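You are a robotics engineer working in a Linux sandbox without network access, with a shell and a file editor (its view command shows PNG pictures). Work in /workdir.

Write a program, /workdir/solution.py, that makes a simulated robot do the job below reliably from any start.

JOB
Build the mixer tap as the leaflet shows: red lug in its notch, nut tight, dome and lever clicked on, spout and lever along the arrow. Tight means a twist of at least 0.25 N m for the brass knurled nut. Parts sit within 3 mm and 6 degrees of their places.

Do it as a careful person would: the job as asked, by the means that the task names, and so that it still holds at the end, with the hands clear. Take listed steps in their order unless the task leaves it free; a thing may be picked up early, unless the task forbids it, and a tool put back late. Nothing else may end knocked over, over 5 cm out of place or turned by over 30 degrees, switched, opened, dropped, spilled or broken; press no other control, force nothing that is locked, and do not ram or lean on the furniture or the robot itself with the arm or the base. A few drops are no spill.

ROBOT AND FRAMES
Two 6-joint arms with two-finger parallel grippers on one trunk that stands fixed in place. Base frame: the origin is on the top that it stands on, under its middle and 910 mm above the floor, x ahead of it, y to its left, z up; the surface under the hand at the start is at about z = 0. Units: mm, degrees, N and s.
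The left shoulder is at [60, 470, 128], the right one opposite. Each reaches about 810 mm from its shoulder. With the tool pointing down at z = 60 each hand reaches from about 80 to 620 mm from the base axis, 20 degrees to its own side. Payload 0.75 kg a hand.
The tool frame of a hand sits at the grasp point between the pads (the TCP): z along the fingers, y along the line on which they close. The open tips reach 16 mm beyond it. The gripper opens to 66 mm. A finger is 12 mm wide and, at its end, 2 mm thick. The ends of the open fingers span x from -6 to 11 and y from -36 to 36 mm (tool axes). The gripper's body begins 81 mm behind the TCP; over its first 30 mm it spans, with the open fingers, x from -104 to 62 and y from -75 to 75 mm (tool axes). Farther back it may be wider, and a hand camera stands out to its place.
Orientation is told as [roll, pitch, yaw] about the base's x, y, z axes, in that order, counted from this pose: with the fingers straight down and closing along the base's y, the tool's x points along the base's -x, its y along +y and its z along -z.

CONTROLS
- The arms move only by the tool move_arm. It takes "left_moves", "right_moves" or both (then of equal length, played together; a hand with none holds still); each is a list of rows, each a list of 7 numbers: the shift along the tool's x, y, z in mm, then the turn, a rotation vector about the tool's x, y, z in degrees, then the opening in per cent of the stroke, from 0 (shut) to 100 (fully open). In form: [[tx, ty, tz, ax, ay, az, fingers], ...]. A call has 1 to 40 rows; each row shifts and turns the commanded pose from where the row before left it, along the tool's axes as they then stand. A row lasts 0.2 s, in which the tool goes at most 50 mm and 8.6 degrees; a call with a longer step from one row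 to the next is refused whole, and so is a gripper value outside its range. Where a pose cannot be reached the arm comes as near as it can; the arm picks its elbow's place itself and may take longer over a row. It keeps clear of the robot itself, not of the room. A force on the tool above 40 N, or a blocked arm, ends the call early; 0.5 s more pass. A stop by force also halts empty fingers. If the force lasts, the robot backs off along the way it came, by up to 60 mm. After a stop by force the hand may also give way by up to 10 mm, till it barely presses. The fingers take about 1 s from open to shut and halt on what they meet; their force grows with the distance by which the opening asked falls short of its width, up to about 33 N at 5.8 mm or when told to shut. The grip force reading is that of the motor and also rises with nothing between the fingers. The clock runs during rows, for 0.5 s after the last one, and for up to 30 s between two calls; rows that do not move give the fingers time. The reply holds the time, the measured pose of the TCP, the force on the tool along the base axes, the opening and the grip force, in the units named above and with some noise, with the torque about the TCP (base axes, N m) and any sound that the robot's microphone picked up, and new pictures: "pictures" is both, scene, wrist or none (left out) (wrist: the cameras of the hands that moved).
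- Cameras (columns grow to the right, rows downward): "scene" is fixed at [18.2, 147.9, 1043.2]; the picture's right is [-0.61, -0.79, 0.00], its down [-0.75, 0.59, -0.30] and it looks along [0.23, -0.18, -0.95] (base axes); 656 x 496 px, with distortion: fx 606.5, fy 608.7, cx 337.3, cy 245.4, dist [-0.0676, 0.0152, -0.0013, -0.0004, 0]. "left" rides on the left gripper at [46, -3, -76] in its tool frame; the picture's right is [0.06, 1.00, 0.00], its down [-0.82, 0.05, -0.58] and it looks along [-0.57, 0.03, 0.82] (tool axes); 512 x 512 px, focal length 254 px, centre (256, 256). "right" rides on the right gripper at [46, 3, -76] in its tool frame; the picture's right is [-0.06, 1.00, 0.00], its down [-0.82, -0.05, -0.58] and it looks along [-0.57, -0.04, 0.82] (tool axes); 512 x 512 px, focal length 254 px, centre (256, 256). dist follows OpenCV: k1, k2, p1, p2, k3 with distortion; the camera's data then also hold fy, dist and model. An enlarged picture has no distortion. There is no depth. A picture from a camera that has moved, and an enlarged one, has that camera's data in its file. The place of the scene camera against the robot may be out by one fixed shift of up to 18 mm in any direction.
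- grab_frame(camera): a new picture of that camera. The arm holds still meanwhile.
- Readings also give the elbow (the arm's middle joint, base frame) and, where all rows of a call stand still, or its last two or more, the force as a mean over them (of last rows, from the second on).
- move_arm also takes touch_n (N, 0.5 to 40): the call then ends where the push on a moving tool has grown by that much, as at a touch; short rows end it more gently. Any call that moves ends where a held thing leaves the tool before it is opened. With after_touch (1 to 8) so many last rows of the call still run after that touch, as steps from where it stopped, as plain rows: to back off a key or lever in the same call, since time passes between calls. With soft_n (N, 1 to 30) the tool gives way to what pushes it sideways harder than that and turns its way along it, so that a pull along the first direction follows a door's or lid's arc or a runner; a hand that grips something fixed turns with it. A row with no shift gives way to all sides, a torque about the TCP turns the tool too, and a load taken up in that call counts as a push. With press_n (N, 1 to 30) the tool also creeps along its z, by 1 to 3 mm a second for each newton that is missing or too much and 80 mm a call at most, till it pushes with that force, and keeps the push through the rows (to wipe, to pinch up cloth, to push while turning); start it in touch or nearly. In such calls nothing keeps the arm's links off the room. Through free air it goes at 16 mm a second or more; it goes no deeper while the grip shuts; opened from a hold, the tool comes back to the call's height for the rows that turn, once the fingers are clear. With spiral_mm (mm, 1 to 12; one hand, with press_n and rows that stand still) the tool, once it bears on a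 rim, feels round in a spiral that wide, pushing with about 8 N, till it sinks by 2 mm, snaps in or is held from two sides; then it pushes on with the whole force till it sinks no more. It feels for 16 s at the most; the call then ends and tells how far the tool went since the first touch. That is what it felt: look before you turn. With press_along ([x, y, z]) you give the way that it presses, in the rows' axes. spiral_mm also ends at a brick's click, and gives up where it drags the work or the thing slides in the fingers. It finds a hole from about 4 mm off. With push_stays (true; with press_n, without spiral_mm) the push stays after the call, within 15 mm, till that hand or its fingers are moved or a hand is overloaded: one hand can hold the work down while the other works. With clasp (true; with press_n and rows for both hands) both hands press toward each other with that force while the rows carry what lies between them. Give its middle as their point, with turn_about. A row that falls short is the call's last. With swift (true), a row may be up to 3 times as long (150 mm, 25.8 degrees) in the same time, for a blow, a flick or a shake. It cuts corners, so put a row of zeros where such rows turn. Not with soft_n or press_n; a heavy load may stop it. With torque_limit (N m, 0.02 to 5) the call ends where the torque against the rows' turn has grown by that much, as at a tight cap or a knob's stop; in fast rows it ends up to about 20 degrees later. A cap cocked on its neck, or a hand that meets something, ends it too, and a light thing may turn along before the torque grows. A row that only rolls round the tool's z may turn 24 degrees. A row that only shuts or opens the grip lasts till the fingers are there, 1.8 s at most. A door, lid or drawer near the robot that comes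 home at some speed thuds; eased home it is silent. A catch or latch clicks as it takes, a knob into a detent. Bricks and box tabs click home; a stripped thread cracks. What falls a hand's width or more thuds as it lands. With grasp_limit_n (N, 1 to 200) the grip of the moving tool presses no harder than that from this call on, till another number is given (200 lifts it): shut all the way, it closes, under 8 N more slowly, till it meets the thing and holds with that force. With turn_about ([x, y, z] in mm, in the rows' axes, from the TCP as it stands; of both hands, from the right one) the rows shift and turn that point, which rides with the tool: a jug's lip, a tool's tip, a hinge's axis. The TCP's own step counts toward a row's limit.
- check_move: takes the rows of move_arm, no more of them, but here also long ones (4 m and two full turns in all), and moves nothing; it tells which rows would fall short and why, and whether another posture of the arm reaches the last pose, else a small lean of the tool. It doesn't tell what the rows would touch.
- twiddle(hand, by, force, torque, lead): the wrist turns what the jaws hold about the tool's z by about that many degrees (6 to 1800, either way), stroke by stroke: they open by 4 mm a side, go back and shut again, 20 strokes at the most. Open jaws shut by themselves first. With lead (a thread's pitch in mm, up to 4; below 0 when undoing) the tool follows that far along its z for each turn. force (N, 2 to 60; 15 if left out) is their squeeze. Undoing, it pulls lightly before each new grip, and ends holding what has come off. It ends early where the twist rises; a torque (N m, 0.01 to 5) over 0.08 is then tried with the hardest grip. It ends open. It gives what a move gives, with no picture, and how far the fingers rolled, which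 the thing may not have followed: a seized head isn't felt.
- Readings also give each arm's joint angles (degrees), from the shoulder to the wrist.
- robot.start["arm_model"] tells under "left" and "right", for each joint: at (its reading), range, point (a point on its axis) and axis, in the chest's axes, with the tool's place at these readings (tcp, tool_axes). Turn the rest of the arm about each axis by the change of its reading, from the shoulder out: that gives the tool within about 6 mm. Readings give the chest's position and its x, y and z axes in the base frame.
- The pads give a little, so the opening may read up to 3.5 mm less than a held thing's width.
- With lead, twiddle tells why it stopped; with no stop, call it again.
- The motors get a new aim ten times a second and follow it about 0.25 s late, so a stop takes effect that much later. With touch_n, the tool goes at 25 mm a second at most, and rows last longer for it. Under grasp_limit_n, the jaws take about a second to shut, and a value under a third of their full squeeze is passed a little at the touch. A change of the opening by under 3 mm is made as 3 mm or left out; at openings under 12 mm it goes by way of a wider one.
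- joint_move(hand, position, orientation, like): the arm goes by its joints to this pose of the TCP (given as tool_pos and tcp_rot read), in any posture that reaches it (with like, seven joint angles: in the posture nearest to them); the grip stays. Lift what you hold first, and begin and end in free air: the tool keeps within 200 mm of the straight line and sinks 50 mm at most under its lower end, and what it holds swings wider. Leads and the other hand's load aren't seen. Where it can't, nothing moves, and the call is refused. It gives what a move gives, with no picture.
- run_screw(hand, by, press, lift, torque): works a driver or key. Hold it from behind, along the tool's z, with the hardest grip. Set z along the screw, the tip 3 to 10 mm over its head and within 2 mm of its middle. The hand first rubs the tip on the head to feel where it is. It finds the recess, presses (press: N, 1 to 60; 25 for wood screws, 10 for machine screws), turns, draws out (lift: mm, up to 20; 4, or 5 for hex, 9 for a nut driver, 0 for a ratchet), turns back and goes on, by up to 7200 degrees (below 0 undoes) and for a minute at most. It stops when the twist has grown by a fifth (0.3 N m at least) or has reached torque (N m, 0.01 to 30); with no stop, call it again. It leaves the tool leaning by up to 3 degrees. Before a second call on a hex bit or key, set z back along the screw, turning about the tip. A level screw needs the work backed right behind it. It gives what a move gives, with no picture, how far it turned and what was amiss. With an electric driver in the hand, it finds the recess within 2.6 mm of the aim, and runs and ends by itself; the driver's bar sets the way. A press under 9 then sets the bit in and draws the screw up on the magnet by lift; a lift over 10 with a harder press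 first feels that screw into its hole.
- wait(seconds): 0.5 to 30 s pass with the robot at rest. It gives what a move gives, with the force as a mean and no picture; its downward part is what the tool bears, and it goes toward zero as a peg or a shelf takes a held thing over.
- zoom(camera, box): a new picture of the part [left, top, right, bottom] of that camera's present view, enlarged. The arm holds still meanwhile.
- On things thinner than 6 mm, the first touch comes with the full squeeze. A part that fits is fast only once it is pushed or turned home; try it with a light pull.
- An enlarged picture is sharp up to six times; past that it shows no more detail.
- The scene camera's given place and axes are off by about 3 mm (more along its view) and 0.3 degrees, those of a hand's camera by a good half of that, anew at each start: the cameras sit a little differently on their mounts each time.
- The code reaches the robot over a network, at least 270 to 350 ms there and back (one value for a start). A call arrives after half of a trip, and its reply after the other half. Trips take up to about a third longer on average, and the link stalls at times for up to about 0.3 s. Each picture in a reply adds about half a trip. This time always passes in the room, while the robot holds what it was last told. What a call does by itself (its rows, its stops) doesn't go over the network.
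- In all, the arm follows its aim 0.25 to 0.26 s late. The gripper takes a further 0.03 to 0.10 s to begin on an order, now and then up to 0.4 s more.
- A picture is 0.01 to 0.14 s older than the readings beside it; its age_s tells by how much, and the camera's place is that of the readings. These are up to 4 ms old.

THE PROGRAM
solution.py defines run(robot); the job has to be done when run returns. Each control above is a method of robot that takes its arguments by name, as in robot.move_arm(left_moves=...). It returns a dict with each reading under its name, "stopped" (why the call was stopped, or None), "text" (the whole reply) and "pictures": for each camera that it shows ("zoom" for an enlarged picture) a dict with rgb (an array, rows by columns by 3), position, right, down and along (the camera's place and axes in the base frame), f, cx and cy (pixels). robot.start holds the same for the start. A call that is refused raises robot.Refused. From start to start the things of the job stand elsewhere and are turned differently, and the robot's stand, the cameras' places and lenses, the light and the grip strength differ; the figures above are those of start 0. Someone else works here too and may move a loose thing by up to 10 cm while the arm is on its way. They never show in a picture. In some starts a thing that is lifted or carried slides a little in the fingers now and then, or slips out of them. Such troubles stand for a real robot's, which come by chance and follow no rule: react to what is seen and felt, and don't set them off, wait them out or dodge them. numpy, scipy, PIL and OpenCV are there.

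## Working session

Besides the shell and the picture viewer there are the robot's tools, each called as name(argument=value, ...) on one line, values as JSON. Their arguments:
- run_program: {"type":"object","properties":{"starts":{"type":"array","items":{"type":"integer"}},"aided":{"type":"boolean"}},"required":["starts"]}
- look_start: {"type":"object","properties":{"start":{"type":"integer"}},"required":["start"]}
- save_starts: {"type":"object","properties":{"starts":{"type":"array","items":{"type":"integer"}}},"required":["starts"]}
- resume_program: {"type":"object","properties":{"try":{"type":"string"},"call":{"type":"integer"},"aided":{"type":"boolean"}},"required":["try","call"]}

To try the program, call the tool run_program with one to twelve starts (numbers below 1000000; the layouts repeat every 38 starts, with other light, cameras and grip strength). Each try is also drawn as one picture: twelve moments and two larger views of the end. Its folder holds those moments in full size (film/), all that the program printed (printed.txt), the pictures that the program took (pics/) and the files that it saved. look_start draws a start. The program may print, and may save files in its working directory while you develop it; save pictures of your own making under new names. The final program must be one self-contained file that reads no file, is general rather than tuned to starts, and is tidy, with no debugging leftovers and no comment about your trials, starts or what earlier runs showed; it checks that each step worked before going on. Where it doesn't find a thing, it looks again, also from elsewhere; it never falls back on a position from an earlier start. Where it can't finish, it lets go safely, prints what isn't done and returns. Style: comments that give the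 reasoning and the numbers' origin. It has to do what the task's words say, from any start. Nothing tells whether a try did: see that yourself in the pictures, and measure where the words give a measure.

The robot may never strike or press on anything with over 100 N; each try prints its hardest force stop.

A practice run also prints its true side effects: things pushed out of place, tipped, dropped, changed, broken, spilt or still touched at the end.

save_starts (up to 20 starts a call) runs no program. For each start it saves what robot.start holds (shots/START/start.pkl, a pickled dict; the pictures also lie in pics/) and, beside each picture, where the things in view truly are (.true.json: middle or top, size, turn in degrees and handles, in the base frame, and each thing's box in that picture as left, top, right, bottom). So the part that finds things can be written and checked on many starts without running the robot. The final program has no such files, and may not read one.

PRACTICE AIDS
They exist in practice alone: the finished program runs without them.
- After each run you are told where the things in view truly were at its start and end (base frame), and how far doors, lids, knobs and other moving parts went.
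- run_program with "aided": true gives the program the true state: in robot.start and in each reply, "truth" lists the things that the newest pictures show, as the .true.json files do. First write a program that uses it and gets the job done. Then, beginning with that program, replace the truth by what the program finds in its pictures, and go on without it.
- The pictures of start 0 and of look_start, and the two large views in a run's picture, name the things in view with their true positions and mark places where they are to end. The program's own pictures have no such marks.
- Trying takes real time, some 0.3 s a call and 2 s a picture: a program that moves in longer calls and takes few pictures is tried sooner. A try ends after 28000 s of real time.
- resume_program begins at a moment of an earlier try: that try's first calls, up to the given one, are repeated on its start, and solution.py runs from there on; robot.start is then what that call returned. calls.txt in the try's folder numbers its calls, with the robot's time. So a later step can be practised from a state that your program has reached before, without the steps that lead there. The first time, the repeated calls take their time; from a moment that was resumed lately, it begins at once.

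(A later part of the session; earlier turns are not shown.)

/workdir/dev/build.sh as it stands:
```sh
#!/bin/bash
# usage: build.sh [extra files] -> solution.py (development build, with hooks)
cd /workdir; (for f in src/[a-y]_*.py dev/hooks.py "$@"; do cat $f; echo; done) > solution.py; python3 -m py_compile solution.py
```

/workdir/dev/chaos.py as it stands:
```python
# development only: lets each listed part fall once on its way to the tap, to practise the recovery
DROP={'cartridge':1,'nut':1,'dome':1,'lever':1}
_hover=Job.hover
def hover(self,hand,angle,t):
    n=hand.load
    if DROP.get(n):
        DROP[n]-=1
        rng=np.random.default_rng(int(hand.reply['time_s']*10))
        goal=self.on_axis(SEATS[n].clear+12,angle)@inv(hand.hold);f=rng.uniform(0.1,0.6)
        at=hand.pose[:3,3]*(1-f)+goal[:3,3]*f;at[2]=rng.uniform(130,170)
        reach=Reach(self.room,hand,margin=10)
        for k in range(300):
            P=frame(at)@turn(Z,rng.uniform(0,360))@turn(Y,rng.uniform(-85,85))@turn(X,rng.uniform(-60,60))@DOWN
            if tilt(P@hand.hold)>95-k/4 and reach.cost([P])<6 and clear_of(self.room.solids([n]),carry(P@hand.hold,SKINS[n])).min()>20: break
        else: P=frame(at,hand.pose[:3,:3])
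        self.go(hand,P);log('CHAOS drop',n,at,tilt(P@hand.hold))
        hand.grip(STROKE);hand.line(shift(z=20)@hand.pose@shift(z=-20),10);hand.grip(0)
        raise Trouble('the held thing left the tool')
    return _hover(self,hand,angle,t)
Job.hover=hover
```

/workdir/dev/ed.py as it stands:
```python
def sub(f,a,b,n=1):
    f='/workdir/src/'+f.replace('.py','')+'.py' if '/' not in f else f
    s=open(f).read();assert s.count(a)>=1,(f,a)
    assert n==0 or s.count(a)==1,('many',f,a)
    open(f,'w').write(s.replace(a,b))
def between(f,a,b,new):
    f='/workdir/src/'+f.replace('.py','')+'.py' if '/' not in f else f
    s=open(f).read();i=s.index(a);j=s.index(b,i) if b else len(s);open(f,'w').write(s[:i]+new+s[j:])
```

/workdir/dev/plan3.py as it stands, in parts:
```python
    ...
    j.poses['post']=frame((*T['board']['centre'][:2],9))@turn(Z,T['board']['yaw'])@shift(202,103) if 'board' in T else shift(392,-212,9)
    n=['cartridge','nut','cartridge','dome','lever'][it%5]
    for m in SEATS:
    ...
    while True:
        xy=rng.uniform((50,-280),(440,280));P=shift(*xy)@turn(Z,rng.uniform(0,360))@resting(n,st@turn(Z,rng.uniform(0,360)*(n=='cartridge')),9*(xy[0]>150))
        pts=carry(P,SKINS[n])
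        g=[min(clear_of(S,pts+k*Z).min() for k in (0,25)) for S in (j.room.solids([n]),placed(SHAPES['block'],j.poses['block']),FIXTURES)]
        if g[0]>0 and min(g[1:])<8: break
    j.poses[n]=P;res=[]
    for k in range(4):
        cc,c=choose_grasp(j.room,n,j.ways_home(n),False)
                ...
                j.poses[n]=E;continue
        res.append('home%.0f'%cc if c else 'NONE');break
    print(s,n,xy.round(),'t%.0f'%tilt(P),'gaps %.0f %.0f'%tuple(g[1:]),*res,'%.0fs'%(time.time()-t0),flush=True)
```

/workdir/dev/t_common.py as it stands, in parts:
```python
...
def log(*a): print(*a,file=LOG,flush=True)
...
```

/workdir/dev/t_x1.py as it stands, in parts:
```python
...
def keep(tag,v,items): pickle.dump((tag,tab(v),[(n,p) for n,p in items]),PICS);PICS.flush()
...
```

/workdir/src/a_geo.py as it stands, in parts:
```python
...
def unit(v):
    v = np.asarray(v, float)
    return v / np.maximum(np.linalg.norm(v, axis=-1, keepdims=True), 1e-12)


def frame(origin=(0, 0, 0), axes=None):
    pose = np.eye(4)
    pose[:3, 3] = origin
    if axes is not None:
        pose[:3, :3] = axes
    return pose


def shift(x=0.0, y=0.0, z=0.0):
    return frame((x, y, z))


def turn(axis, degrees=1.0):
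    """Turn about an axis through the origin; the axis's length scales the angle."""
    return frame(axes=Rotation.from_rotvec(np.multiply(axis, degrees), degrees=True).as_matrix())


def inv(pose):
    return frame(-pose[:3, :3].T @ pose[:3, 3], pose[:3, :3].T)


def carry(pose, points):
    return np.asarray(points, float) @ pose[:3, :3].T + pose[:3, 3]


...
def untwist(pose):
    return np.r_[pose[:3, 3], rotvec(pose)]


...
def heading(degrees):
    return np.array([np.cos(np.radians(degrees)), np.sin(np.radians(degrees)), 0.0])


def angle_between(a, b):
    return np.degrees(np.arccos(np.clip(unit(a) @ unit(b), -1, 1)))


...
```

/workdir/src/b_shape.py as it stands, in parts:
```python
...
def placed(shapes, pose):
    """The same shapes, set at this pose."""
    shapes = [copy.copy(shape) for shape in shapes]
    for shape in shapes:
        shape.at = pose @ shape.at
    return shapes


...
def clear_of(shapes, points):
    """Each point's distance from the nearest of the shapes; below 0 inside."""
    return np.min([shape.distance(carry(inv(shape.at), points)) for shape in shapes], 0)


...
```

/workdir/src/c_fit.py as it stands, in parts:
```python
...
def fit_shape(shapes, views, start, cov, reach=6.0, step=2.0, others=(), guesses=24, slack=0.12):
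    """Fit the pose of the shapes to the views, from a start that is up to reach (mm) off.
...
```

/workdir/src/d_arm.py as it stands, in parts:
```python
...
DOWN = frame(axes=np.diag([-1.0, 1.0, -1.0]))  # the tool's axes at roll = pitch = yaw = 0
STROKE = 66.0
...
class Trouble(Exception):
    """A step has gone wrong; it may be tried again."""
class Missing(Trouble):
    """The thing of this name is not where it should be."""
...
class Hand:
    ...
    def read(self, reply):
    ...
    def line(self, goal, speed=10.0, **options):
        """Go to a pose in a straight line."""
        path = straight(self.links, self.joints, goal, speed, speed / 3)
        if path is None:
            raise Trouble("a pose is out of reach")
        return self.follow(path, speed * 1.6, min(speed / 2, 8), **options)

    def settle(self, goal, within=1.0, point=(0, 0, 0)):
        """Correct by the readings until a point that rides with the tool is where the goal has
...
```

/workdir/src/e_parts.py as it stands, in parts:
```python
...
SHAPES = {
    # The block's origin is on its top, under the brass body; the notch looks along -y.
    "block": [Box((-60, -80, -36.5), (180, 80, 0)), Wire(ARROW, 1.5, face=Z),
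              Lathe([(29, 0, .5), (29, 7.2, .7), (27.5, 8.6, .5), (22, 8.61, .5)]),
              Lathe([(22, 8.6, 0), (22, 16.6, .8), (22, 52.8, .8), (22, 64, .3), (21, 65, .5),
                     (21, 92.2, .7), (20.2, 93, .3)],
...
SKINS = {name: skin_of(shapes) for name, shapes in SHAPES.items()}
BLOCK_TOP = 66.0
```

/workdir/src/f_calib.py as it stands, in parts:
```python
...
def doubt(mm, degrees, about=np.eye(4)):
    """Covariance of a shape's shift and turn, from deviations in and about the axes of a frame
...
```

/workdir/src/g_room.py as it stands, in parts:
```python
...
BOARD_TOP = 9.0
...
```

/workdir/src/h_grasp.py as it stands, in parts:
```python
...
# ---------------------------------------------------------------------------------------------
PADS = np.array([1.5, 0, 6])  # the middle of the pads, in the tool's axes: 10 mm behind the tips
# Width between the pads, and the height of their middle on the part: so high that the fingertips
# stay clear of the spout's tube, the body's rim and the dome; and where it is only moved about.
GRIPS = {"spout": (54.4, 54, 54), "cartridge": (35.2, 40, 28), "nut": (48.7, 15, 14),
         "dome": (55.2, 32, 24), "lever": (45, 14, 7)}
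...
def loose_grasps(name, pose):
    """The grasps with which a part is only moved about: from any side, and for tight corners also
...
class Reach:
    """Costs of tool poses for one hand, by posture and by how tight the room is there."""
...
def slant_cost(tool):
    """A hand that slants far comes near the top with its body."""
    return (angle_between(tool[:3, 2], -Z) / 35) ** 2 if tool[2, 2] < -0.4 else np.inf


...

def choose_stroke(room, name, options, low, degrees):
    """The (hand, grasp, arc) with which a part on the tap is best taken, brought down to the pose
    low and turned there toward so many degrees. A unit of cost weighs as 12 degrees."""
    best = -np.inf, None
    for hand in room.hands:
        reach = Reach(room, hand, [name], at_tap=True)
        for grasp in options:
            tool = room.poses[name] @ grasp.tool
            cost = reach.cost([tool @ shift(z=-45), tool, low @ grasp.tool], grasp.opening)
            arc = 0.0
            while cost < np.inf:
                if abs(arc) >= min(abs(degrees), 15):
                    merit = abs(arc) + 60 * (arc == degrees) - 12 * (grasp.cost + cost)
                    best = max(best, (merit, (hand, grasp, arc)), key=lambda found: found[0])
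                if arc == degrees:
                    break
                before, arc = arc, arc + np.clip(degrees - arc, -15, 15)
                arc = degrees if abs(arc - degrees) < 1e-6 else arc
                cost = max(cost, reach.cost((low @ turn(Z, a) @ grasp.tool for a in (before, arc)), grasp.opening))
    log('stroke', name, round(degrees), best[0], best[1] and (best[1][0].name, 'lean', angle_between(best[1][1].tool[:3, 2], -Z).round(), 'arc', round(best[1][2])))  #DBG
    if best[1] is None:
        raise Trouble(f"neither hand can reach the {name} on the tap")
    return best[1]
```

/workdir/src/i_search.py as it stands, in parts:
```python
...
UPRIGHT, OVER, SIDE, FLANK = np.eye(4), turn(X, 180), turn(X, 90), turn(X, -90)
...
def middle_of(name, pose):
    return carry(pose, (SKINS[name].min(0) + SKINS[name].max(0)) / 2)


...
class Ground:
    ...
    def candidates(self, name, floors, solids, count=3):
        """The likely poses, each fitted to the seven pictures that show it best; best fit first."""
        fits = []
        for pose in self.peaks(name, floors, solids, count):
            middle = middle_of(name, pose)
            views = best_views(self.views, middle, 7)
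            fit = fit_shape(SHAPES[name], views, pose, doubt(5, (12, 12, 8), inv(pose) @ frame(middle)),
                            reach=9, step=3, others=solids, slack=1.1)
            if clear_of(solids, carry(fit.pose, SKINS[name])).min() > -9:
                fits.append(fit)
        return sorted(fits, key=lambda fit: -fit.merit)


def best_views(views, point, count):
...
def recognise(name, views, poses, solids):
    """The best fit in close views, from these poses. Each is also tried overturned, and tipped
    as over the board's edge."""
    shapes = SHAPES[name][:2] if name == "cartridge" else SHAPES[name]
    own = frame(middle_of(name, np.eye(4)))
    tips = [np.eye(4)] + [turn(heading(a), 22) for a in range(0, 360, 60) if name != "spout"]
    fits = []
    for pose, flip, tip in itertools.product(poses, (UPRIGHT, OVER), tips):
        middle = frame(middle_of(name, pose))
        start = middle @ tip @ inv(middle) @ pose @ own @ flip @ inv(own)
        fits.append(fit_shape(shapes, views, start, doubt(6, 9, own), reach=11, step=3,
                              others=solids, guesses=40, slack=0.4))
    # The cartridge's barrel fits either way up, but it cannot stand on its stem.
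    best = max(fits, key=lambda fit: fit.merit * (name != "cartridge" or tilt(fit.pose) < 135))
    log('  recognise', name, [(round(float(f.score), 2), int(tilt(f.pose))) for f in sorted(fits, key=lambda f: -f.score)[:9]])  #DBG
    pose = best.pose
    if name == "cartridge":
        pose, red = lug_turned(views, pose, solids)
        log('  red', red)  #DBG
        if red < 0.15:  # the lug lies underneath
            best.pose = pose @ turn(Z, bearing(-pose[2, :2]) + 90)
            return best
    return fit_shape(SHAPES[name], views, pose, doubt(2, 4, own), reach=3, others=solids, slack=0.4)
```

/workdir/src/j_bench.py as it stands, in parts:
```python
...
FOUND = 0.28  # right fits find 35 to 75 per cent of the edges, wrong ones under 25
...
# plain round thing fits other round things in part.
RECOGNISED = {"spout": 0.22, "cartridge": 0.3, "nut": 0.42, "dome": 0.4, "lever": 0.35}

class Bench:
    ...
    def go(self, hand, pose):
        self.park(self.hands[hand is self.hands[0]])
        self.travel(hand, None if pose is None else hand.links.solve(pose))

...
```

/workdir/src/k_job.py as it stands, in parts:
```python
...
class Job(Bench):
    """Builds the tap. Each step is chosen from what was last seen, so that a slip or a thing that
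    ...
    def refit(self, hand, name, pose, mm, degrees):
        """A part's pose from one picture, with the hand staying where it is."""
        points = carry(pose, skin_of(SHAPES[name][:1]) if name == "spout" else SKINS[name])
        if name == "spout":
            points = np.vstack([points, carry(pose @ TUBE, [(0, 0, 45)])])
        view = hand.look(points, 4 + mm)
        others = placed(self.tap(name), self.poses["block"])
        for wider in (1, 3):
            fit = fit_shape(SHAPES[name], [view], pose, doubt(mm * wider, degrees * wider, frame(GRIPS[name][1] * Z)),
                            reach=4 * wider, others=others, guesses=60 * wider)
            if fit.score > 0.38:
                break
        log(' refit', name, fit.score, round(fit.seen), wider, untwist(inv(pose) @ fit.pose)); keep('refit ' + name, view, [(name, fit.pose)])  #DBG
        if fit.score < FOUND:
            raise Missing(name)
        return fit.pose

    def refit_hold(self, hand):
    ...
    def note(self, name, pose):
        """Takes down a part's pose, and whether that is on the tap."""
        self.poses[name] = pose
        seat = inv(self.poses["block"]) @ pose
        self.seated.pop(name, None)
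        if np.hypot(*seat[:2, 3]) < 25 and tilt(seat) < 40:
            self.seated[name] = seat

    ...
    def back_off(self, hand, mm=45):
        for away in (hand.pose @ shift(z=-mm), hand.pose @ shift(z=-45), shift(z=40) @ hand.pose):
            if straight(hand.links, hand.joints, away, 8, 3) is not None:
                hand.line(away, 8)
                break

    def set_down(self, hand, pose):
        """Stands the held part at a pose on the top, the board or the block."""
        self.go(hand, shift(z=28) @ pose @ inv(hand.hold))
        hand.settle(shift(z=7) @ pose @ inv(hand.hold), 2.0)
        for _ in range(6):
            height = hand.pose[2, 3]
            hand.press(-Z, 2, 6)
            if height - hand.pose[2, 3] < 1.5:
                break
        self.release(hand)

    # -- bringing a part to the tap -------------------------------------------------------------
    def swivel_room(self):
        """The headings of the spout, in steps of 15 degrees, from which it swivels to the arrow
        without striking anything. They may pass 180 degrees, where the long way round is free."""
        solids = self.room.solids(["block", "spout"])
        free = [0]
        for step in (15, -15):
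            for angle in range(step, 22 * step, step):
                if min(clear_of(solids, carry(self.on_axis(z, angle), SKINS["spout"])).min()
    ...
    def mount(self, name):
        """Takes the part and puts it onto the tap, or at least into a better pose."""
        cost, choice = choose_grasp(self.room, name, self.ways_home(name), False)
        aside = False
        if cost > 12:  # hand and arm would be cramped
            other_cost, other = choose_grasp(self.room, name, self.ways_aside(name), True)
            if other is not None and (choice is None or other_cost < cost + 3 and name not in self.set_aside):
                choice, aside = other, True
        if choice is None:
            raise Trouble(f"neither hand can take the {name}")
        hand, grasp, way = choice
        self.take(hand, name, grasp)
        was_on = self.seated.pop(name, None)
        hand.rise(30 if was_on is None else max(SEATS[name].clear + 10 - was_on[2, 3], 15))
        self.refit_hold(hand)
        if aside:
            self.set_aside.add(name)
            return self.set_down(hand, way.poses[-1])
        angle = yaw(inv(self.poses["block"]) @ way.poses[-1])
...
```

View /workdir/v/p.png

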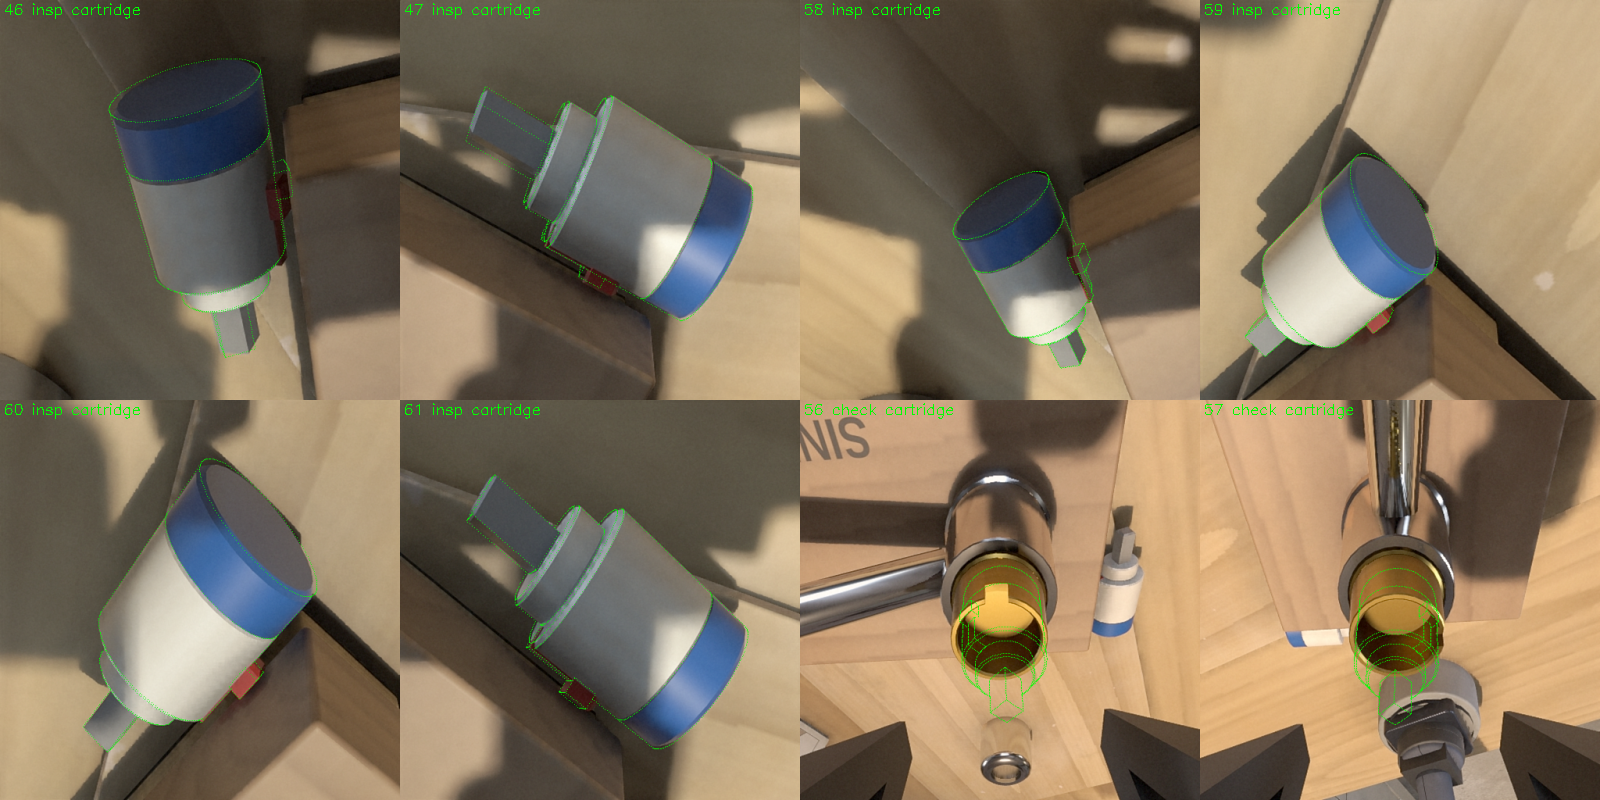

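```bash
cd /workdir && cat > /tmp/e1.py <<'EOF'
exec(open('/workdir/dev/ed.py').read())
sub('h_grasp','''def choose_stroke(''','''def choose_nudge(room, name):
    """The (hand, first pose, last pose) with which the shut fingertips best slide a part out of a
    corner where no grasp has room. They push it low down, so that it does not topple."""
    pose, solids = room.poses[name], room.solids([name])
    points, middle = carry(pose, SKINS[name]), carry(pose, GRIPS[name][2] * Z)
    floor = np.clip(points[:, 2].min(), BOARD_TOP, BLOCK_TOP)
    body = placed(SHAPES[name], pose)

    def gap(way):  # 15 mm up, where the block counts that stands on feet, but not a top that bears the part
        return clear_of(solids, points + way + 15 * Z).min()

    slides = []
    for angle, far in itertools.product(range(0, 360, 10), (50, 90, 130)):
        way = far * heading(angle)
        # The top is only known to be there in front of the trunk.
        if (middle + way)[0] > 80 and min(gap(way * k) for k in np.linspace(0, 1, 8)) > min(gap(0 * way), 4) - 2:
            overhead = clear_of(solids, middle + way + np.outer((50, 100, 150), Z)).min()
            slides.append((far / 50 + max(130 - overhead, 0) / 6, angle, way))
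    best = np.inf, None
    for hand in room.hands:
        beside, along = Reach(room, hand, floor=floor), Reach(room, hand, [name], floor)
        for wish, angle, way in sorted(slides, key=lambda slide: slide[0]):
            behind = middle - np.outer(range(0, 200, 3), heading(angle))
            tips = np.r_[behind[np.argmax(clear_of(body, behind) > 16), :2], floor + 7]
            for lean, sway, azimuth in itertools.product((0, -20, 20, -40, 40), (0, -20, 20), range(0, 360, 45)):
                first = frame(tips) @ turn(Z, angle + azimuth) @ turn(Y, lean) @ turn(X, sway) @ DOWN @ shift(-3.4, 0, -16)
                cost = wish + slant_cost(first)
                if cost < best[0]:
                    cost += beside.cost([first @ shift(z=-45), first], 0)
                if cost < best[0]:
                    cost += along.cost([frame(k * way) @ first for k in (0, 0.33, 0.67, 1)], 0)
                    best = min(best, (cost, (hand, first, frame(way) @ first)), key=lambda found: found[0])
    log('nudge', name, best[0], best[1] and (best[1][0].name, 'lean', round(angle_between(best[1][1][:3, 2], -Z)), (best[1][2] - best[1][1])[:2, 3]))  #DBG
    if best[1] is None:
        raise Trouble(f"neither hand can take the {name}")
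    return best[1]


def choose_stroke(''')
sub('k_job','''        if choice is None:
            raise Trouble(f"neither hand can take the {name}")
''','''        if choice is None:
            return self.nudge(name)
''')
sub('k_job','''    # -- bringing a part to the tap ---''','''    def nudge(self, name):
        """Slides a part that cannot be taken where it lies. It weighs 3 N at the most, so a push
        well over the joints' friction means that it is stuck."""
        hand, first, last = choose_nudge(self.room, name)
        hand.opening = 0.0
        hand.barred.append(first)  # should this not help, another push is chosen next
        self.go(hand, first @ shift(z=-45))
        hand.settle(first @ shift(z=-35), 2.0)
        if not hand.line(first, 8, touch_n=14):
            hand.settle(first, 2.0)
            hand.line(last, 4, touch_n=14)
            went = (hand.pose - first)[:3, 3] * [1, 1, 0]
            self.note(name, frame(went - 10 * unit(went)) @ self.poses[name])
            hand.line(frame(-8 * unit(went)) @ hand.pose, 4)
        self.back_off(hand)
        hand.opening = STROKE

    # -- bringing a part to the tap ---''')
# recognition
sub('i_search','''    fits = []
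    for pose, flip, tip in itertools.product(poses, (UPRIGHT, OVER), tips):
        middle = frame(middle_of(name, pose))
        start = middle @ tip @ inv(middle) @ pose @ own @ flip @ inv(own)
        fits.append(fit_shape(shapes, views, start, doubt(6, 9, own), reach=11, step=3,
                              others=solids, guesses=40, slack=0.4))
''','''    fits = []
    for pose, flip, tip in itertools.product(poses, (UPRIGHT, OVER), tips):
        middle = frame(middle_of(name, pose))
        start = middle @ tip @ inv(middle) @ pose @ own @ flip @ inv(own)
        fits.append(fit_shape(shapes, views, start, doubt(6, 9, own), reach=11, step=3,
                              others=solids, guesses=40, slack=0.4))
    # A survey may have a long part some way along its own tube or blade.
    for pose, along in itertools.product(poses, (-20, 0, 20) if name in ("spout", "lever") else ()):
        fits.append(fit_shape(shapes, views, pose @ shift(along), doubt(14, 9, own), reach=28, step=3,
                              others=solids, guesses=200, slack=0.4))
''')
sub('i_search','''    return fit_shape(SHAPES[name], views, pose, doubt(2, 4, own), reach=3, others=solids, slack=0.4)''',
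'''    fit = fit_shape(SHAPES[name], views, pose, doubt(2, 4, own), reach=3, others=solids, slack=0.4)
    fit.merit = max(fit.merit, best.merit)
    return fit''')
sub('i_search','''    """The best fit in close views, from these poses. Each is also tried overturned, and tipped
    as over the board's edge."""''','''    """The best fit in close views, from these poses. Each is also tried overturned, and tipped
    as over the board's edge. The cartridge is first fitted by its round portions alone."""''')
sub('j_bench','''"spout": 0.22, "cartridge": 0.3,''','''"spout": 0.2, "cartridge": 0.32,''')
sub('k_job','''        for wider in (1, 3):
            fit = fit_shape(SHAPES[name], [view], pose, doubt(mm * wider, degrees * wider, frame(GRIPS[name][1] * Z)),
                            reach=4 * wider, others=others, guesses=60 * wider)
            if fit.score > 0.38:
                break
        log(' refit', name, fit.score, round(fit.seen), wider, untwist(inv(pose) @ fit.pose)); keep('refit ' + name, view, [(name, fit.pose)])  #DBG
        if fit.score < FOUND:
            raise Missing(name)
        return fit.pose
''','''        near, wide = (fit_shape(SHAPES[name], [view], pose, doubt(mm * k, degrees * k, frame(GRIPS[name][1] * Z)),
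                                reach=4 * k, others=others, guesses=60 * k) for k in (1, 3))
        fit = near if near.score > min(wide.score - 0.05, 0.38) else wide
        log(' refit', name, fit.score, round(fit.seen), 1 + 2 * (fit is wide), untwist(inv(pose) @ fit.pose)); keep('refit ' + name, view, [(name, fit.pose)])  #DBG
        # Of the spout a hand on its tube sees little, but the opening already tells that it is there.
        if fit.score < (0.21 if hand.load == "spout" else FOUND):
            raise Missing(name)
        return fit.pose
''')
EOF
python3 /tmp/e1.py && python3 - <<'EOF'
s=open('/workdir/dev/plan3.py').read()
s=s.replace("        res.append('home%.0f'%cc if c else 'NONE');break","""        if c is None:
            try:
                t1=time.time();h,a,b=choose_nudge(j.room,n);w=(b-a)[:3,3];j.poses[n]=frame(w-10*unit(w))@j.poses[n];res.append('NUDGE(%s %s %.0fs)'%(h.name[0],w[:2].round(),time.time()-t1));continue
            except Trouble: pass
        res.append('home%.0f'%cc if c else 'NONE');break""").replace('range(4)','range(6)')
open('/workdir/dev/plan3.py','w').write(s)
EOF
(timeout 560 python3 dev/plan3.py 1 30 > /tmp/p1.txt 2>&1 &  timeout 560 python3 dev/plan3.py 2 30 > /tmp/p2.txt 2>&1; wait); cat /tmp/p1.txt /tmp/p2.txt | grep -c .; cat /tmp/p1.txt /tmp/p2.txt | grep -E 'NUDGE|NONE|Error|line' | cut -c1-200
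```

```text
60
17 cartridge [353.  63.] t90 gaps 8 280 NUDGE(l [  44. -122.] 3s) home11 4s
37 cartridge [ 89. -13.] t90 gaps 13 7 NUDGE(l [  0. 130.] 1s) home7 2s
0 lever [363. -21.] t0 gaps 1 296 NUDGE(r [25. 43.] 3s) NUDGE(r [16. 89.] 4s) home2 8s
18 cartridge [92. 11.] t90 gaps 21 6 NUDGE(l [  0. 130.] 1s) home13 4s
28 cartridge [131.  -7.] t90 gaps 3 60 NUDGE(r [-17.  47.] 4s) home14 6s
27 cartridge [150.  29.] t90 gaps 7 66 NUDGE(l [122.  44.] 3s) aside11(l w35/57 t90 d0) home11 6s
25 nut [335.  31.] t180 gaps 4 258 NUDGE(l [ 44. 122.] 3s) aside18(l w49/66 t90 d90) home5 6s
4 lever [ 265. -194.] t90 gaps 7 188 NUDGE(r [-50.   0.] 3s) NUDGE(r [-113.  -65.] 3s) aside4(r w5/44 t35 d0) home2 8s
20 nut [ 381. -132.] t180 gaps 3 326 NUDGE(r [32. 38.] 3s) NONE 8s
4 dome [294.  32.] t180 gaps 3 215 NUDGE(l [128.  23.] 3s) aside15(r w55/66 t90 d0) home5 6s
31 cartridge [ 334. -175.] t90 gaps 7 273 NONE 3s
31 lever [ 329. -147.] t90 gaps 2 256 NUDGE(r [50.  0.] 3s) NUDGE(r [-49.  -9.] 2s) NUDGE(r [-49.  -9.] 3s) NUDGE(r [ 43. -25.] 3s) NUDGE(r [-47.  17.] 3s) NUDGE(r [ 43. -25.] 3s) 22s
10 lever [261. 101.] t90 gaps 6 191 aside7(l w5/44 t35 d0) NUDGE(l [113.  65.] 3s) home6 5s
5 cartridge [339. -91.] t90 gaps 2 265 NUDGE(r [43. 25.] 3s) NUDGE(r [43. 25.] 3s) NUDGE(r [43. 25.] 3s) NONE 13s
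29 dome [337.  91.] t180 gaps 3 267 NUDGE(l [-65. 113.] 3s) aside14(l w55/66 t90 d0) home5 6s
9 lever [ 98. -68.] t90 gaps 3 28 NUDGE(r [113. -65.] 2s) aside4(r w5/44 t35 d0) home3 4s
27 cartridge [372.   1.] t90 gaps 4 301 NUDGE(l [ 58. -69.] 2s) home12 4s
21 nut [ 285. -162.] t180 gaps 6 248 NUDGE(r [-122.  -44.] 3s) NUDGE(r [ 45. -78.] 2s) aside17(r w49/66 t90 d0) home5 10s
33 cartridge [ 160. -184.] t90 gaps 5 155 NUDGE(r [-47. -17.] 3s) aside14(r w35/57 t90 d90) home7 6s
20 lever [278.  35.] t173 gaps 5 183 aside13(l w45/66 t90 d0) NUDGE(l [-65. 113.] 2s) aside4(l w5/44 t35 d0) home3 6s
```

```bash
cd /workdir && cat > /tmp/e2.py <<'EOF'
exec(open('/workdir/dev/ed.py').read())
between('h_grasp','def choose_nudge(','def choose_stroke(','''def choose_nudge(room, name):
    """The (hand, first pose, last pose) with which the shut fingertips best slide a part out of a
    corner where no grasp has room. They push it low down, so that it does not topple."""
    pose, solids = room.poses[name], room.solids([name])
    points, middle = carry(pose, SKINS[name]), carry(pose, GRIPS[name][2] * Z)
    floor = np.clip(points[:, 2].min(), BOARD_TOP, BLOCK_TOP)
    reaches = [Reach(room, hand, [name], floor - 4) for hand in room.hands]
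    steep = sorted((grasp for grasp in loose_grasps(name, pose) if grasp.cost < 4),
                   key=lambda grasp: slant_cost(pose @ grasp.tool))[:24:2]

    def gap(way):  # 15 mm up, where the block counts that stands on feet, but not a top that bears the part
        return clear_of(solids, points + way + 15 * Z).min()

    slides = []
    for angle, far in itertools.product(range(0, 360, 10), (50, 90, 130, 180)):
        way = far * heading(angle)
        # The top is only known to be there in front of the trunk.
        if (middle + way)[0] > 80 and min(gap(way * k) for k in np.linspace(0, 1, 10)) > min(gap(0 * way), 4) - 2:
            overhead = clear_of(solids, middle + way + np.outer((50, 100, 150), Z)).min()
            taking = min(reach.cost([frame(way) @ pose @ grasp.tool], grasp.opening) for reach in reaches for grasp in steep)
            slides.append((far / 50 + max(130 - overhead, 0) / 12 + 2 * min(taking, 12), angle, way))
    best = np.inf, None
    for along in reaches:
        beside = Reach(room, along.hand, floor=floor)
        for wish, angle, way in sorted(slides, key=lambda slide: slide[0]):
            behind = middle - np.outer(range(0, 200, 3), heading(angle))
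            tips = np.r_[behind[np.argmax(clear_of(placed(SHAPES[name], pose), behind) > 16), :2], floor + 7]
            for lean, sway, azimuth in itertools.product((0, -20, 20, -40, 40), (0, -20, 20), range(0, 360, 45)):
                first = frame(tips) @ turn(Z, angle + azimuth) @ turn(Y, lean) @ turn(X, sway) @ DOWN @ shift(*-TIPS)
                cost = wish + slant_cost(first)
                if cost < best[0]:
                    cost += beside.cost([first @ shift(z=-45), first], 0)
                if cost < best[0]:
                    cost += along.cost((frame(k * way) @ first for k in np.linspace(0, 1, 5)), 0)
                    best = min(best, (cost, (along.hand, first, frame(way) @ first)), key=lambda found: found[0])
    log('nudge', name, best[0], best[1] and (best[1][0].name, 'lean', round(angle_between(best[1][1][:3, 2], -Z)), (best[1][2] - best[1][1])[:2, 3]))  #DBG
    if best[1] is None:
        raise Trouble(f"neither hand can take the {name}")
    return best[1]


''')
sub('h_grasp','DOWN @ shift(-3.4, 0, -16)','DOWN @ shift(*-TIPS)')
sub('h_grasp','''PADS = np.array([1.5, 0, 6])  # the middle of the pads, in the tool's axes: 10 mm behind the tips
''','''TIPS = np.array([3.4, 0, 16])  # the middle of the fingertips, in the tool's axes
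PADS = np.array([1.5, 0, 6])  # and that of the pads
''')
EOF
python3 /tmp/e2.py; grep -n "def between" -A8 dev/ed.py; grep -c "def choose_stroke" src/h_grasp.py
(timeout 570 python3 dev/plan3.py 1 50 > /tmp/p1.txt 2>&1 &  timeout 570 python3 dev/plan3.py 2 50 > /tmp/p2.txt 2>&1; wait); cat /tmp/p1.txt /tmp/p2.txt | grep -c .; cat /tmp/p1.txt /tmp/p2.txt | grep -E 'NUDGE|NONE|Error|line' | cut -c1-200
```

```text
6:def between(f,a,b,new):
7-    f='/workdir/src/'+f.replace('.py','')+'.py' if '/' not in f else f
8-    s=open(f).read();i=s.index(a);j=s.index(b,i) if b else len(s);open(f,'w').write(s[:i]+new+s[j:])
1
100
17 cartridge [353.  63.] t90 gaps 8 280 NUDGE(l [  44. -122.] 4s) home11 5s
37 cartridge [ 89. -13.] t90 gaps 13 7 NUDGE(l [  0. 180.] 1s) home7 3s
0 lever [363. -21.] t0 gaps 1 296 NUDGE(r [25. 43.] 3s) NUDGE(r [16. 89.] 4s) home2 9s
18 cartridge [92. 11.] t90 gaps 21 6 NUDGE(l [  0. 130.] 2s) home13 4s
28 cartridge [131.  -7.] t90 gaps 3 60 NUDGE(r [-17.  47.] 4s) home14 6s
27 cartridge [150.  29.] t90 gaps 7 66 NUDGE(l [169.  62.] 4s) home15 7s
25 nut [335.  31.] t180 gaps 4 258 NUDGE(l [  0. 180.] 5s) aside17(l w49/66 t90 d0) home5 8s
4 lever [ 265. -194.] t90 gaps 7 188 NUDGE(r [-128.  -23.] 4s) aside5(r w5/44 t35 d90) home2 6s
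20 nut [ 381. -132.] t180 gaps 3 326 NUDGE(r [32. 38.] 3s) NUDGE(r [  0. -90.] 4s) NUDGE(r [16. 89.] 4s) NUDGE(r [-9. 49.] 3s) NUDGE(r [-31.  85.] 3s) NUDGE(l [-9. 49.] 3s) 28s
4 dome [294.  32.] t180 gaps 3 215 NUDGE(l [130.   0.] 5s) aside15(r w55/66 t90 d0) home6 8s
10 cartridge [424. -44.] t90 gaps 8 342 NUDGE(r [ 44. 122.] 4s) home19 6s
29 cartridge [136.  20.] t90 gaps 5 47 NUDGE(r [-25.  43.] 5s) aside14(r w35/57 t90 d180) home7 8s
19 nut [ 97. 129.] t180 gaps 0 84 NUDGE(l [-16.  89.] 1s) aside23(l w49/66 t90 d0) home7 5s
30 dome [76. 39.] t180 gaps 87 6 NUDGE(l [ 23. 128.] 4s) aside14(l w55/66 t90 d0) home4 8s
22 cartridge [ 91. -83.] t90 gaps 6 37 NUDGE(r [113. -65.] 4s) home14 7s
9 dome [140. 134.] t180 gaps 4 113 NUDGE(l [156.  90.] 5s) aside15(l w55/66 t90 d0) home5 9s
1 lever [211. 116.] t173 gaps 4 158 aside13(l w45/66 t90 d0) aside9(l w5/44 t35 d0) NUDGE(l [-113.   65.] 5s) home3 9s
16 cartridge [205. 162.] t90 gaps 5 191 NONE 3s
3 cartridge [ 131. -109.] t90 gaps 1 98 NUDGE(r [  65. -113.] 3s) home19 6s
3 lever [160. 126.] t90 gaps 5 133 NUDGE(l [32. 38.] 3s) aside4(l w5/44 t35 d0) home2 5s
31 cartridge [ 334. -175.] t90 gaps 7 273 NONE 3s
31 lever [ 329. -147.] t90 gaps 2 256 NUDGE(r [50.  0.] 3s) NUDGE(r [50.  0.] 2s) aside7(r w5/44 t35 d180) home6 8s
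10 lever [261. 101.] t90 gaps 6 191 aside7(l w5/44 t35 d0) NUDGE(l [113.  65.] 5s) home6 7s
5 cartridge [339. -91.] t90 gaps 2 265 NUDGE(r [-156.  -90.] 3s) home24 5s
29 dome [337.  91.] t180 gaps 3 267 NUDGE(l [-138.  116.] 4s) aside13(l w55/66 t90 d0) home4 7s
9 lever [ 98. -68.] t90 gaps 3 28 NUDGE(r [156. -90.] 3s) aside4(r w5/44 t35 d0) home4 5s
27 cartridge [372.   1.] t90 gaps 4 301 NUDGE(l [ 69. -58.] 4s) home10 5s
21 nut [ 285. -162.] t180 gaps 6 248 NUDGE(r [-169.  -62.] 5s) aside16(r w49/66 t90 d0) home5 8s
33 cartridge [ 160. -184.] t90 gaps 5 155 NUDGE(r [-47. -17.] 4s) aside14(r w35/57 t90 d90) home7 6s
20 lever [278.  35.] t173 gaps 5 183 aside13(l w45/66 t90 d0) NUDGE(l [-65. 113.] 4s) aside4(l w5/44 t35 d0) home3 7s
22 cartridge [ 56. -65.] t90 gaps 6 0 NONE 3s
29 cartridge [294. 124.] t90 gaps 7 240 NUDGE(l [-69.  58.] 3s) home15 5s
3 nut [111. -99.] t180 gaps 6 72 NUDGE(r [ 43. -25.] 3s) NUDGE(r [  65. -113.] 4s) aside17(r w49/66 t90 d0) home6 12s
8 nut [139.  57.] t180 gaps 7 73 NUDGE(l [-44. 122.] 4s) aside17(l w49/66 t90 d0) home4 7s
22 cartridge [ 88. 122.] t90 gaps 3 66 NUDGE(l [69. 58.] 3s) home27 5s
21 lever [ 297. -161.] t173 gaps 2 222 aside27(r w45/66 t173 d90) aside25(r w45/66 t173 d0) aside17(r w45/66 t90 d90) aside7(r w5/44 t35 d180) NUDGE(r [-100.  -84.] 6s) home4 12s
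36 nut [ 323. -139.] t180 gaps 6 273 NUDGE(r [122.  44.] 5s) NUDGE(r [ 9. 49.] 4s) NUDGE(l [ -9. -49.] 3s) NUDGE(r [ 9. 49.] 4s) NUDGE(l [ -9. -49.] 3s) NUDGE(r [ 9. 49.] 4s) 30s
25 cartridge [129. -93.] t90 gaps 3 76 NUDGE(r [50.  0.] 4s) NUDGE(r [-85. -31.] 3s) aside16(r w35/57 t90 d180) home7 11s
```

```bash
cd /workdir && sed -e 's/if g\[0\]>0 and min(g\[1:\])<8: break/if g[0]>0: break/' -e 's/uniform((50,-280),(440,280))/uniform((60,-120),(470,480))/' -e "s/\['cartridge','nut','cartridge','dome','lever'\]/['nut','nut','cartridge','dome','lever']/" dev/plan3.py > dev/plan4.py
(timeout 570 python3 dev/plan4.py 3 110 > /tmp/p1.txt 2>&1 &  timeout 570 python3 dev/plan4.py 4 110 > /tmp/p2.txt 2>&1; wait); cat /tmp/p1.txt /tmp/p2.txt | grep -c .; cat /tmp/p1.txt /tmp/p2.txt | grep -E 'NUDGE|NONE|Error|line' | cut -c1-200; cat /tmp/p1.txt /tmp/p2.txt | grep -v home | wc -l
```

```text
220
30 nut [157. 361.] t0 gaps 245 13 NONE 4s
11 lever [350. 105.] t173 gaps 12 252 aside13(l w45/66 t90 d0) NUDGE(l [-17.  47.] 3s) aside4(l w5/44 t35 d0) home10 6s
20 cartridge [95. -4.] t90 gaps 14 7 NUDGE(l [  0. 180.] 2s) home7 3s
37 nut [327. 226.] t180 gaps 138 229 NUDGE(l [-122.   44.] 4s) aside17(l w49/66 t90 d0) home5 8s
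27 nut [111.  26.] t180 gaps 2 37 NUDGE(r [85. 31.] 4s) aside25(l w49/58 t90 d180) home6 7s
34 nut [164. 363.] t180 gaps 255 15 NUDGE(l [138. 116.] 3s) aside17(l w49/66 t90 d0) home5 6s
16 nut [167. -80.] t180 gaps 24 109 NUDGE(r [-69. -58.] 5s) aside17(r w49/66 t90 d0) home6 8s
15 nut [ 77. 162.] t180 gaps 106 101 NUDGE(l [ 17. -47.] 1s) aside23(l w49/66 t90 d90) home4 5s
6 nut [ 67. 104.] t180 gaps 25 46 NUDGE(l [ 44. 122.] 2s) aside17(l w49/66 t90 d0) home4 5s
35 nut [63. 52.] t90 gaps 48 0 NUDGE(l [ 45. -78.] 3s) aside14(l w49/66 t90 d90) home5 5s
19 nut [349.  72.] t180 gaps 46 280 NUDGE(l [25. 43.] 3s) aside18(l w49/66 t90 d0) home4 6s
27 lever [363. -37.] t90 gaps 1 293 NUDGE(r [  0. 130.] 5s) aside4(l w5/44 t35 d0) home8 7s
34 cartridge [405. -14.] t90 gaps 15 319 NUDGE(r [17. 47.] 3s) NUDGE(r [ 9. 49.] 3s) NUDGE(l [  0. -50.] 3s) NUDGE(r [ 9. 49.] 3s) NUDGE(l [  0. -50.] 3s) NUDGE(r [ 0. 50.] 3s) 23s
17 nut [185. 365.] t180 gaps 238 29 NUDGE(l [ -0. -90.] 3s) aside17(l w49/66 t90 d0) home4 6s
31 nut [238. 128.] t180 gaps 5 192 NUDGE(l [-130.    0.] 4s) aside19(l w49/66 t90 d90) home6 7s
2
```

```bash
cd /workdir && cat > dev/nudge.py <<'EOF'
# development only: nudges each listed part once after it has been dropped, to practise that move
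NUDGE={'cartridge':1,'nut':1,'dome':1,'lever':1}
_mount=Job.mount
def mount(self,name):
    if NUDGE.get(name) and not DROP.get(name) and name not in self.seated:
        NUDGE[name]-=1;log('FORCED nudge',name,middle_of(name,self.poses[name]).round())
        self.nudge(name);log('  expected',middle_of(name,self.poses[name]).round());return
    return _mount(self,name)
Job.mount=mount
EOF
dev/build.sh dev/chaos.py dev/nudge.py
```

```text
(no output)
```

run_program(starts=[72,73,74,75,58,70])

```text
start 72: the program ran to its end; ended at 2001 s after 793 calls; force stops 0; side effects: tap cartridge was dropped, not set down; tap lever was dropped, not set down; picture: runs/031_start72/film.png
truly, at the start (base frame, mm): tap body block middle [227.0, 10.0, 84.0], turned 11.0 degrees; tap cartridge middle [163.0, 177.0, 42.0], turned -68.0 degrees; swivel spout middle [189.0, -205.0, 33.0], turned 155.0 degrees; brass knurled nut middle [214.0, 297.0, 23.0], turned 72.0 degrees; chrome dome cover middle [233.0, 201.0, 36.0], turned -89.0 degrees; tap lever middle [356.0, 312.0, 28.0], turned 63.0 degrees; tap leaflet middle [536.0, -100.0, 133.0], turned -93.0 degrees; tap parts board middle [252.0, 17.0, 40.0], turned -90.0 degrees
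truly, at the end (base frame, mm): tap body block middle [225.0, 7.0, 84.0], turned 11.0 degrees; tap cartridge middle [167.0, -6.0, 164.0], turned 8.0 degrees; swivel spout middle [251.0, 11.0, 133.0], turned 10.0 degrees; chrome dome cover middle [166.0, -4.0, 157.0], turned -69.0 degrees; tap lever middle [204.0, 4.0, 205.0], turned 13.0 degrees
The tap is built.

start 73: the program ran to its end; ended at 2605 s after 995 calls; force stops 0; side effects: none; picture: runs/031_start73/film.png
truly, at the start (base frame, mm): tap body block middle [276.0, 19.0, 84.0], turned 146.0 degrees; tap cartridge middle [193.0, 196.0, 42.0], turned -66.0 degrees; swivel spout middle [189.0, -194.0, 32.0], turned -171.0 degrees; brass knurled nut middle [218.0, 357.0, 22.0], turned 90.0 degrees; chrome dome cover middle [284.0, 205.0, 36.0], turned -91.0 degrees; tap lever middle [365.0, 345.0, 28.0], turned -4.0 degrees; tap parts board middle [275.0, 10.0, 40.0], turned -91.0 degrees; tap leaflet middle [600.0, 99.0, 133.0], turned -97.0 degrees
truly, at the end (base frame, mm): tap body block middle [279.0, 19.0, 84.0], turned 146.0 degrees; tap cartridge middle [330.0, -14.0, 164.0], turned 145.0 degrees; swivel spout middle [257.0, 32.0, 133.0], turned 147.0 degrees; brass knurled nut middle [329.0, -15.0, 161.0], turned 123.0 degrees; chrome dome cover middle [329.0, -15.0, 157.0], turned -165.0 degrees; tap lever middle [298.0, 7.0, 205.0], turned 145.0 degrees
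The tap is built.

start 74: the program ran to its end; ended at 2011 s after 751 calls; force stops 0; side effects: tap dome on the floor; tap dome was dropped, not set down; tap nut was dropped, not set down; tap cartridge was dropped, not set down; picture: runs/031_start74/film.png
truly, at the start (base frame, mm): tap body block middle [220.0, -11.0, 84.0], turned -28.0 degrees; tap cartridge middle [172.0, 167.0, 42.0], turned -72.0 degrees; swivel spout middle [312.0, -289.0, 27.0], turned -50.0 degrees; brass knurled nut middle [295.0, 366.0, 14.0], turned 43.0 degrees; chrome dome cover middle [140.0, 307.0, 33.0], turned 49.0 degrees; tap lever middle [422.0, 312.0, 31.0], turned -124.0 degrees; tap parts board middle [288.0, -11.0, 40.0], turned -93.0 degrees; tap leaflet middle [596.0, -94.0, 133.0], turned -90.0 degrees
truly, at the end (base frame, mm): tap body block middle [217.0, -12.0, 84.0], turned -28.0 degrees; tap cartridge middle [164.0, 15.0, 164.0], turned -29.0 degrees; swivel spout middle [241.0, -23.0, 133.0], turned -27.0 degrees; brass knurled nut middle [164.0, 17.0, 161.0], turned -12.0 degrees; tap lever middle [422.0, 313.0, 31.0], turned -124.0 degrees
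Stopped: the dome is nowhere to be seen. Not done: dome, lever.

start 75: the program ran to its end; ended at 1892 s after 728 calls; force stops 0; side effects: none; picture: runs/031_start75/film.png
truly, at the start (base frame, mm): tap body block middle [220.0, -35.0, 84.0], turned -111.0 degrees; tap cartridge middle [169.0, 213.0, 42.0], turned 56.0 degrees; swivel spout middle [314.0, -338.0, 25.0], turned -58.0 degrees; brass knurled nut middle [354.0, 234.0, 23.0], turned 114.0 degrees; chrome dome cover middle [311.0, 156.0, 36.0], turned -93.0 degrees; tap parts board middle [294.0, -38.0, 40.0], turned -93.0 degrees; tap leaflet middle [586.0, 20.0, 133.0], turned -94.0 degrees
truly, at the end (base frame, mm): tap body block middle [225.0, -38.0, 84.0], turned -113.0 degrees; tap cartridge middle [247.0, 18.0, 164.0], turned -117.0 degrees; swivel spout middle [215.0, -61.0, 133.0], turned -113.0 degrees; brass knurled nut middle [248.0, 17.0, 161.0], turned 144.0 degrees; chrome dome cover middle [248.0, 17.0, 157.0], turned -48.0 degrees; tap lever middle [233.0, -18.0, 205.0], turned -113.0 degrees
The tap is built.

start 58: the program ran to its end; ended at 1747 s after 671 calls; force stops 0; side effects: tap nut was dropped, not set down; tap cartridge was dropped, not set down; picture: runs/031_start58/film.png
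truly, at the start (base frame, mm): tap body block middle [244.0, -78.0, 84.0], turned -25.0 degrees; tap cartridge middle [142.0, 128.0, 42.0], turned 135.0 degrees; swivel spout middle [290.0, -338.0, 25.0], turned -50.0 degrees; brass knurled nut middle [274.0, 362.0, 14.0], turned 69.0 degrees; chrome dome cover middle [280.0, 152.0, 36.0], turned -92.0 degrees; tap lever middle [391.0, 364.0, 19.0], turned 173.0 degrees; tap leaflet middle [584.0, -124.0, 133.0], turned -84.0 degrees; tap parts board middle [268.0, -43.0, 40.0], turned -92.0 degrees
truly, at the end (base frame, mm): tap body block middle [241.0, -76.0, 84.0], turned -26.0 degrees; swivel spout middle [265.0, -87.0, 133.0], turned -26.0 degrees; chrome dome cover middle [187.0, -50.0, 157.0], turned -90.0 degrees; tap lever middle [222.0, -67.0, 205.0], turned -27.0 degrees
The tap is built.

start 70: the program ran to its end; ended at 1287 s after 529 calls; force stops 0; side effects: none; picture: runs/031_start70/film.png
truly, at the start (base frame, mm): tap body block middle [253.0, -28.0, 84.0], turned -88.0 degrees; tap cartridge middle [82.0, 76.0, 19.0], turned 92.0 degrees; swivel spout middle [266.0, -275.0, 30.0], turned 117.0 degrees; brass knurled nut middle [226.0, 282.0, 23.0], turned -178.0 degrees; chrome dome cover middle [290.0, 169.0, 36.0], turned -88.0 degrees; tap lever middle [392.0, 251.0, 28.0], turned 75.0 degrees; tap parts board middle [293.0, -26.0, 40.0], turned -88.0 degrees; tap leaflet middle [598.0, -102.0, 133.0], turned -83.0 degrees
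truly, at the end (base frame, mm): tap body block middle [277.0, -160.0, 91.0], turned -88.0 degrees; tap cartridge middle [295.0, -213.0, 94.0], turned -114.0 degrees; swivel spout middle [263.0, -181.0, 143.0], turned -98.0 degrees; brass knurled nut middle [225.0, 248.0, 23.0], turned -176.0 degrees; chrome dome cover middle [292.0, 135.0, 36.0], turned -86.0 degrees; tap lever middle [392.0, 219.0, 28.0], turned 76.0 degrees
Stopped: the cartridge is not home. Not done: cartridge, nut, dome, lever.
```

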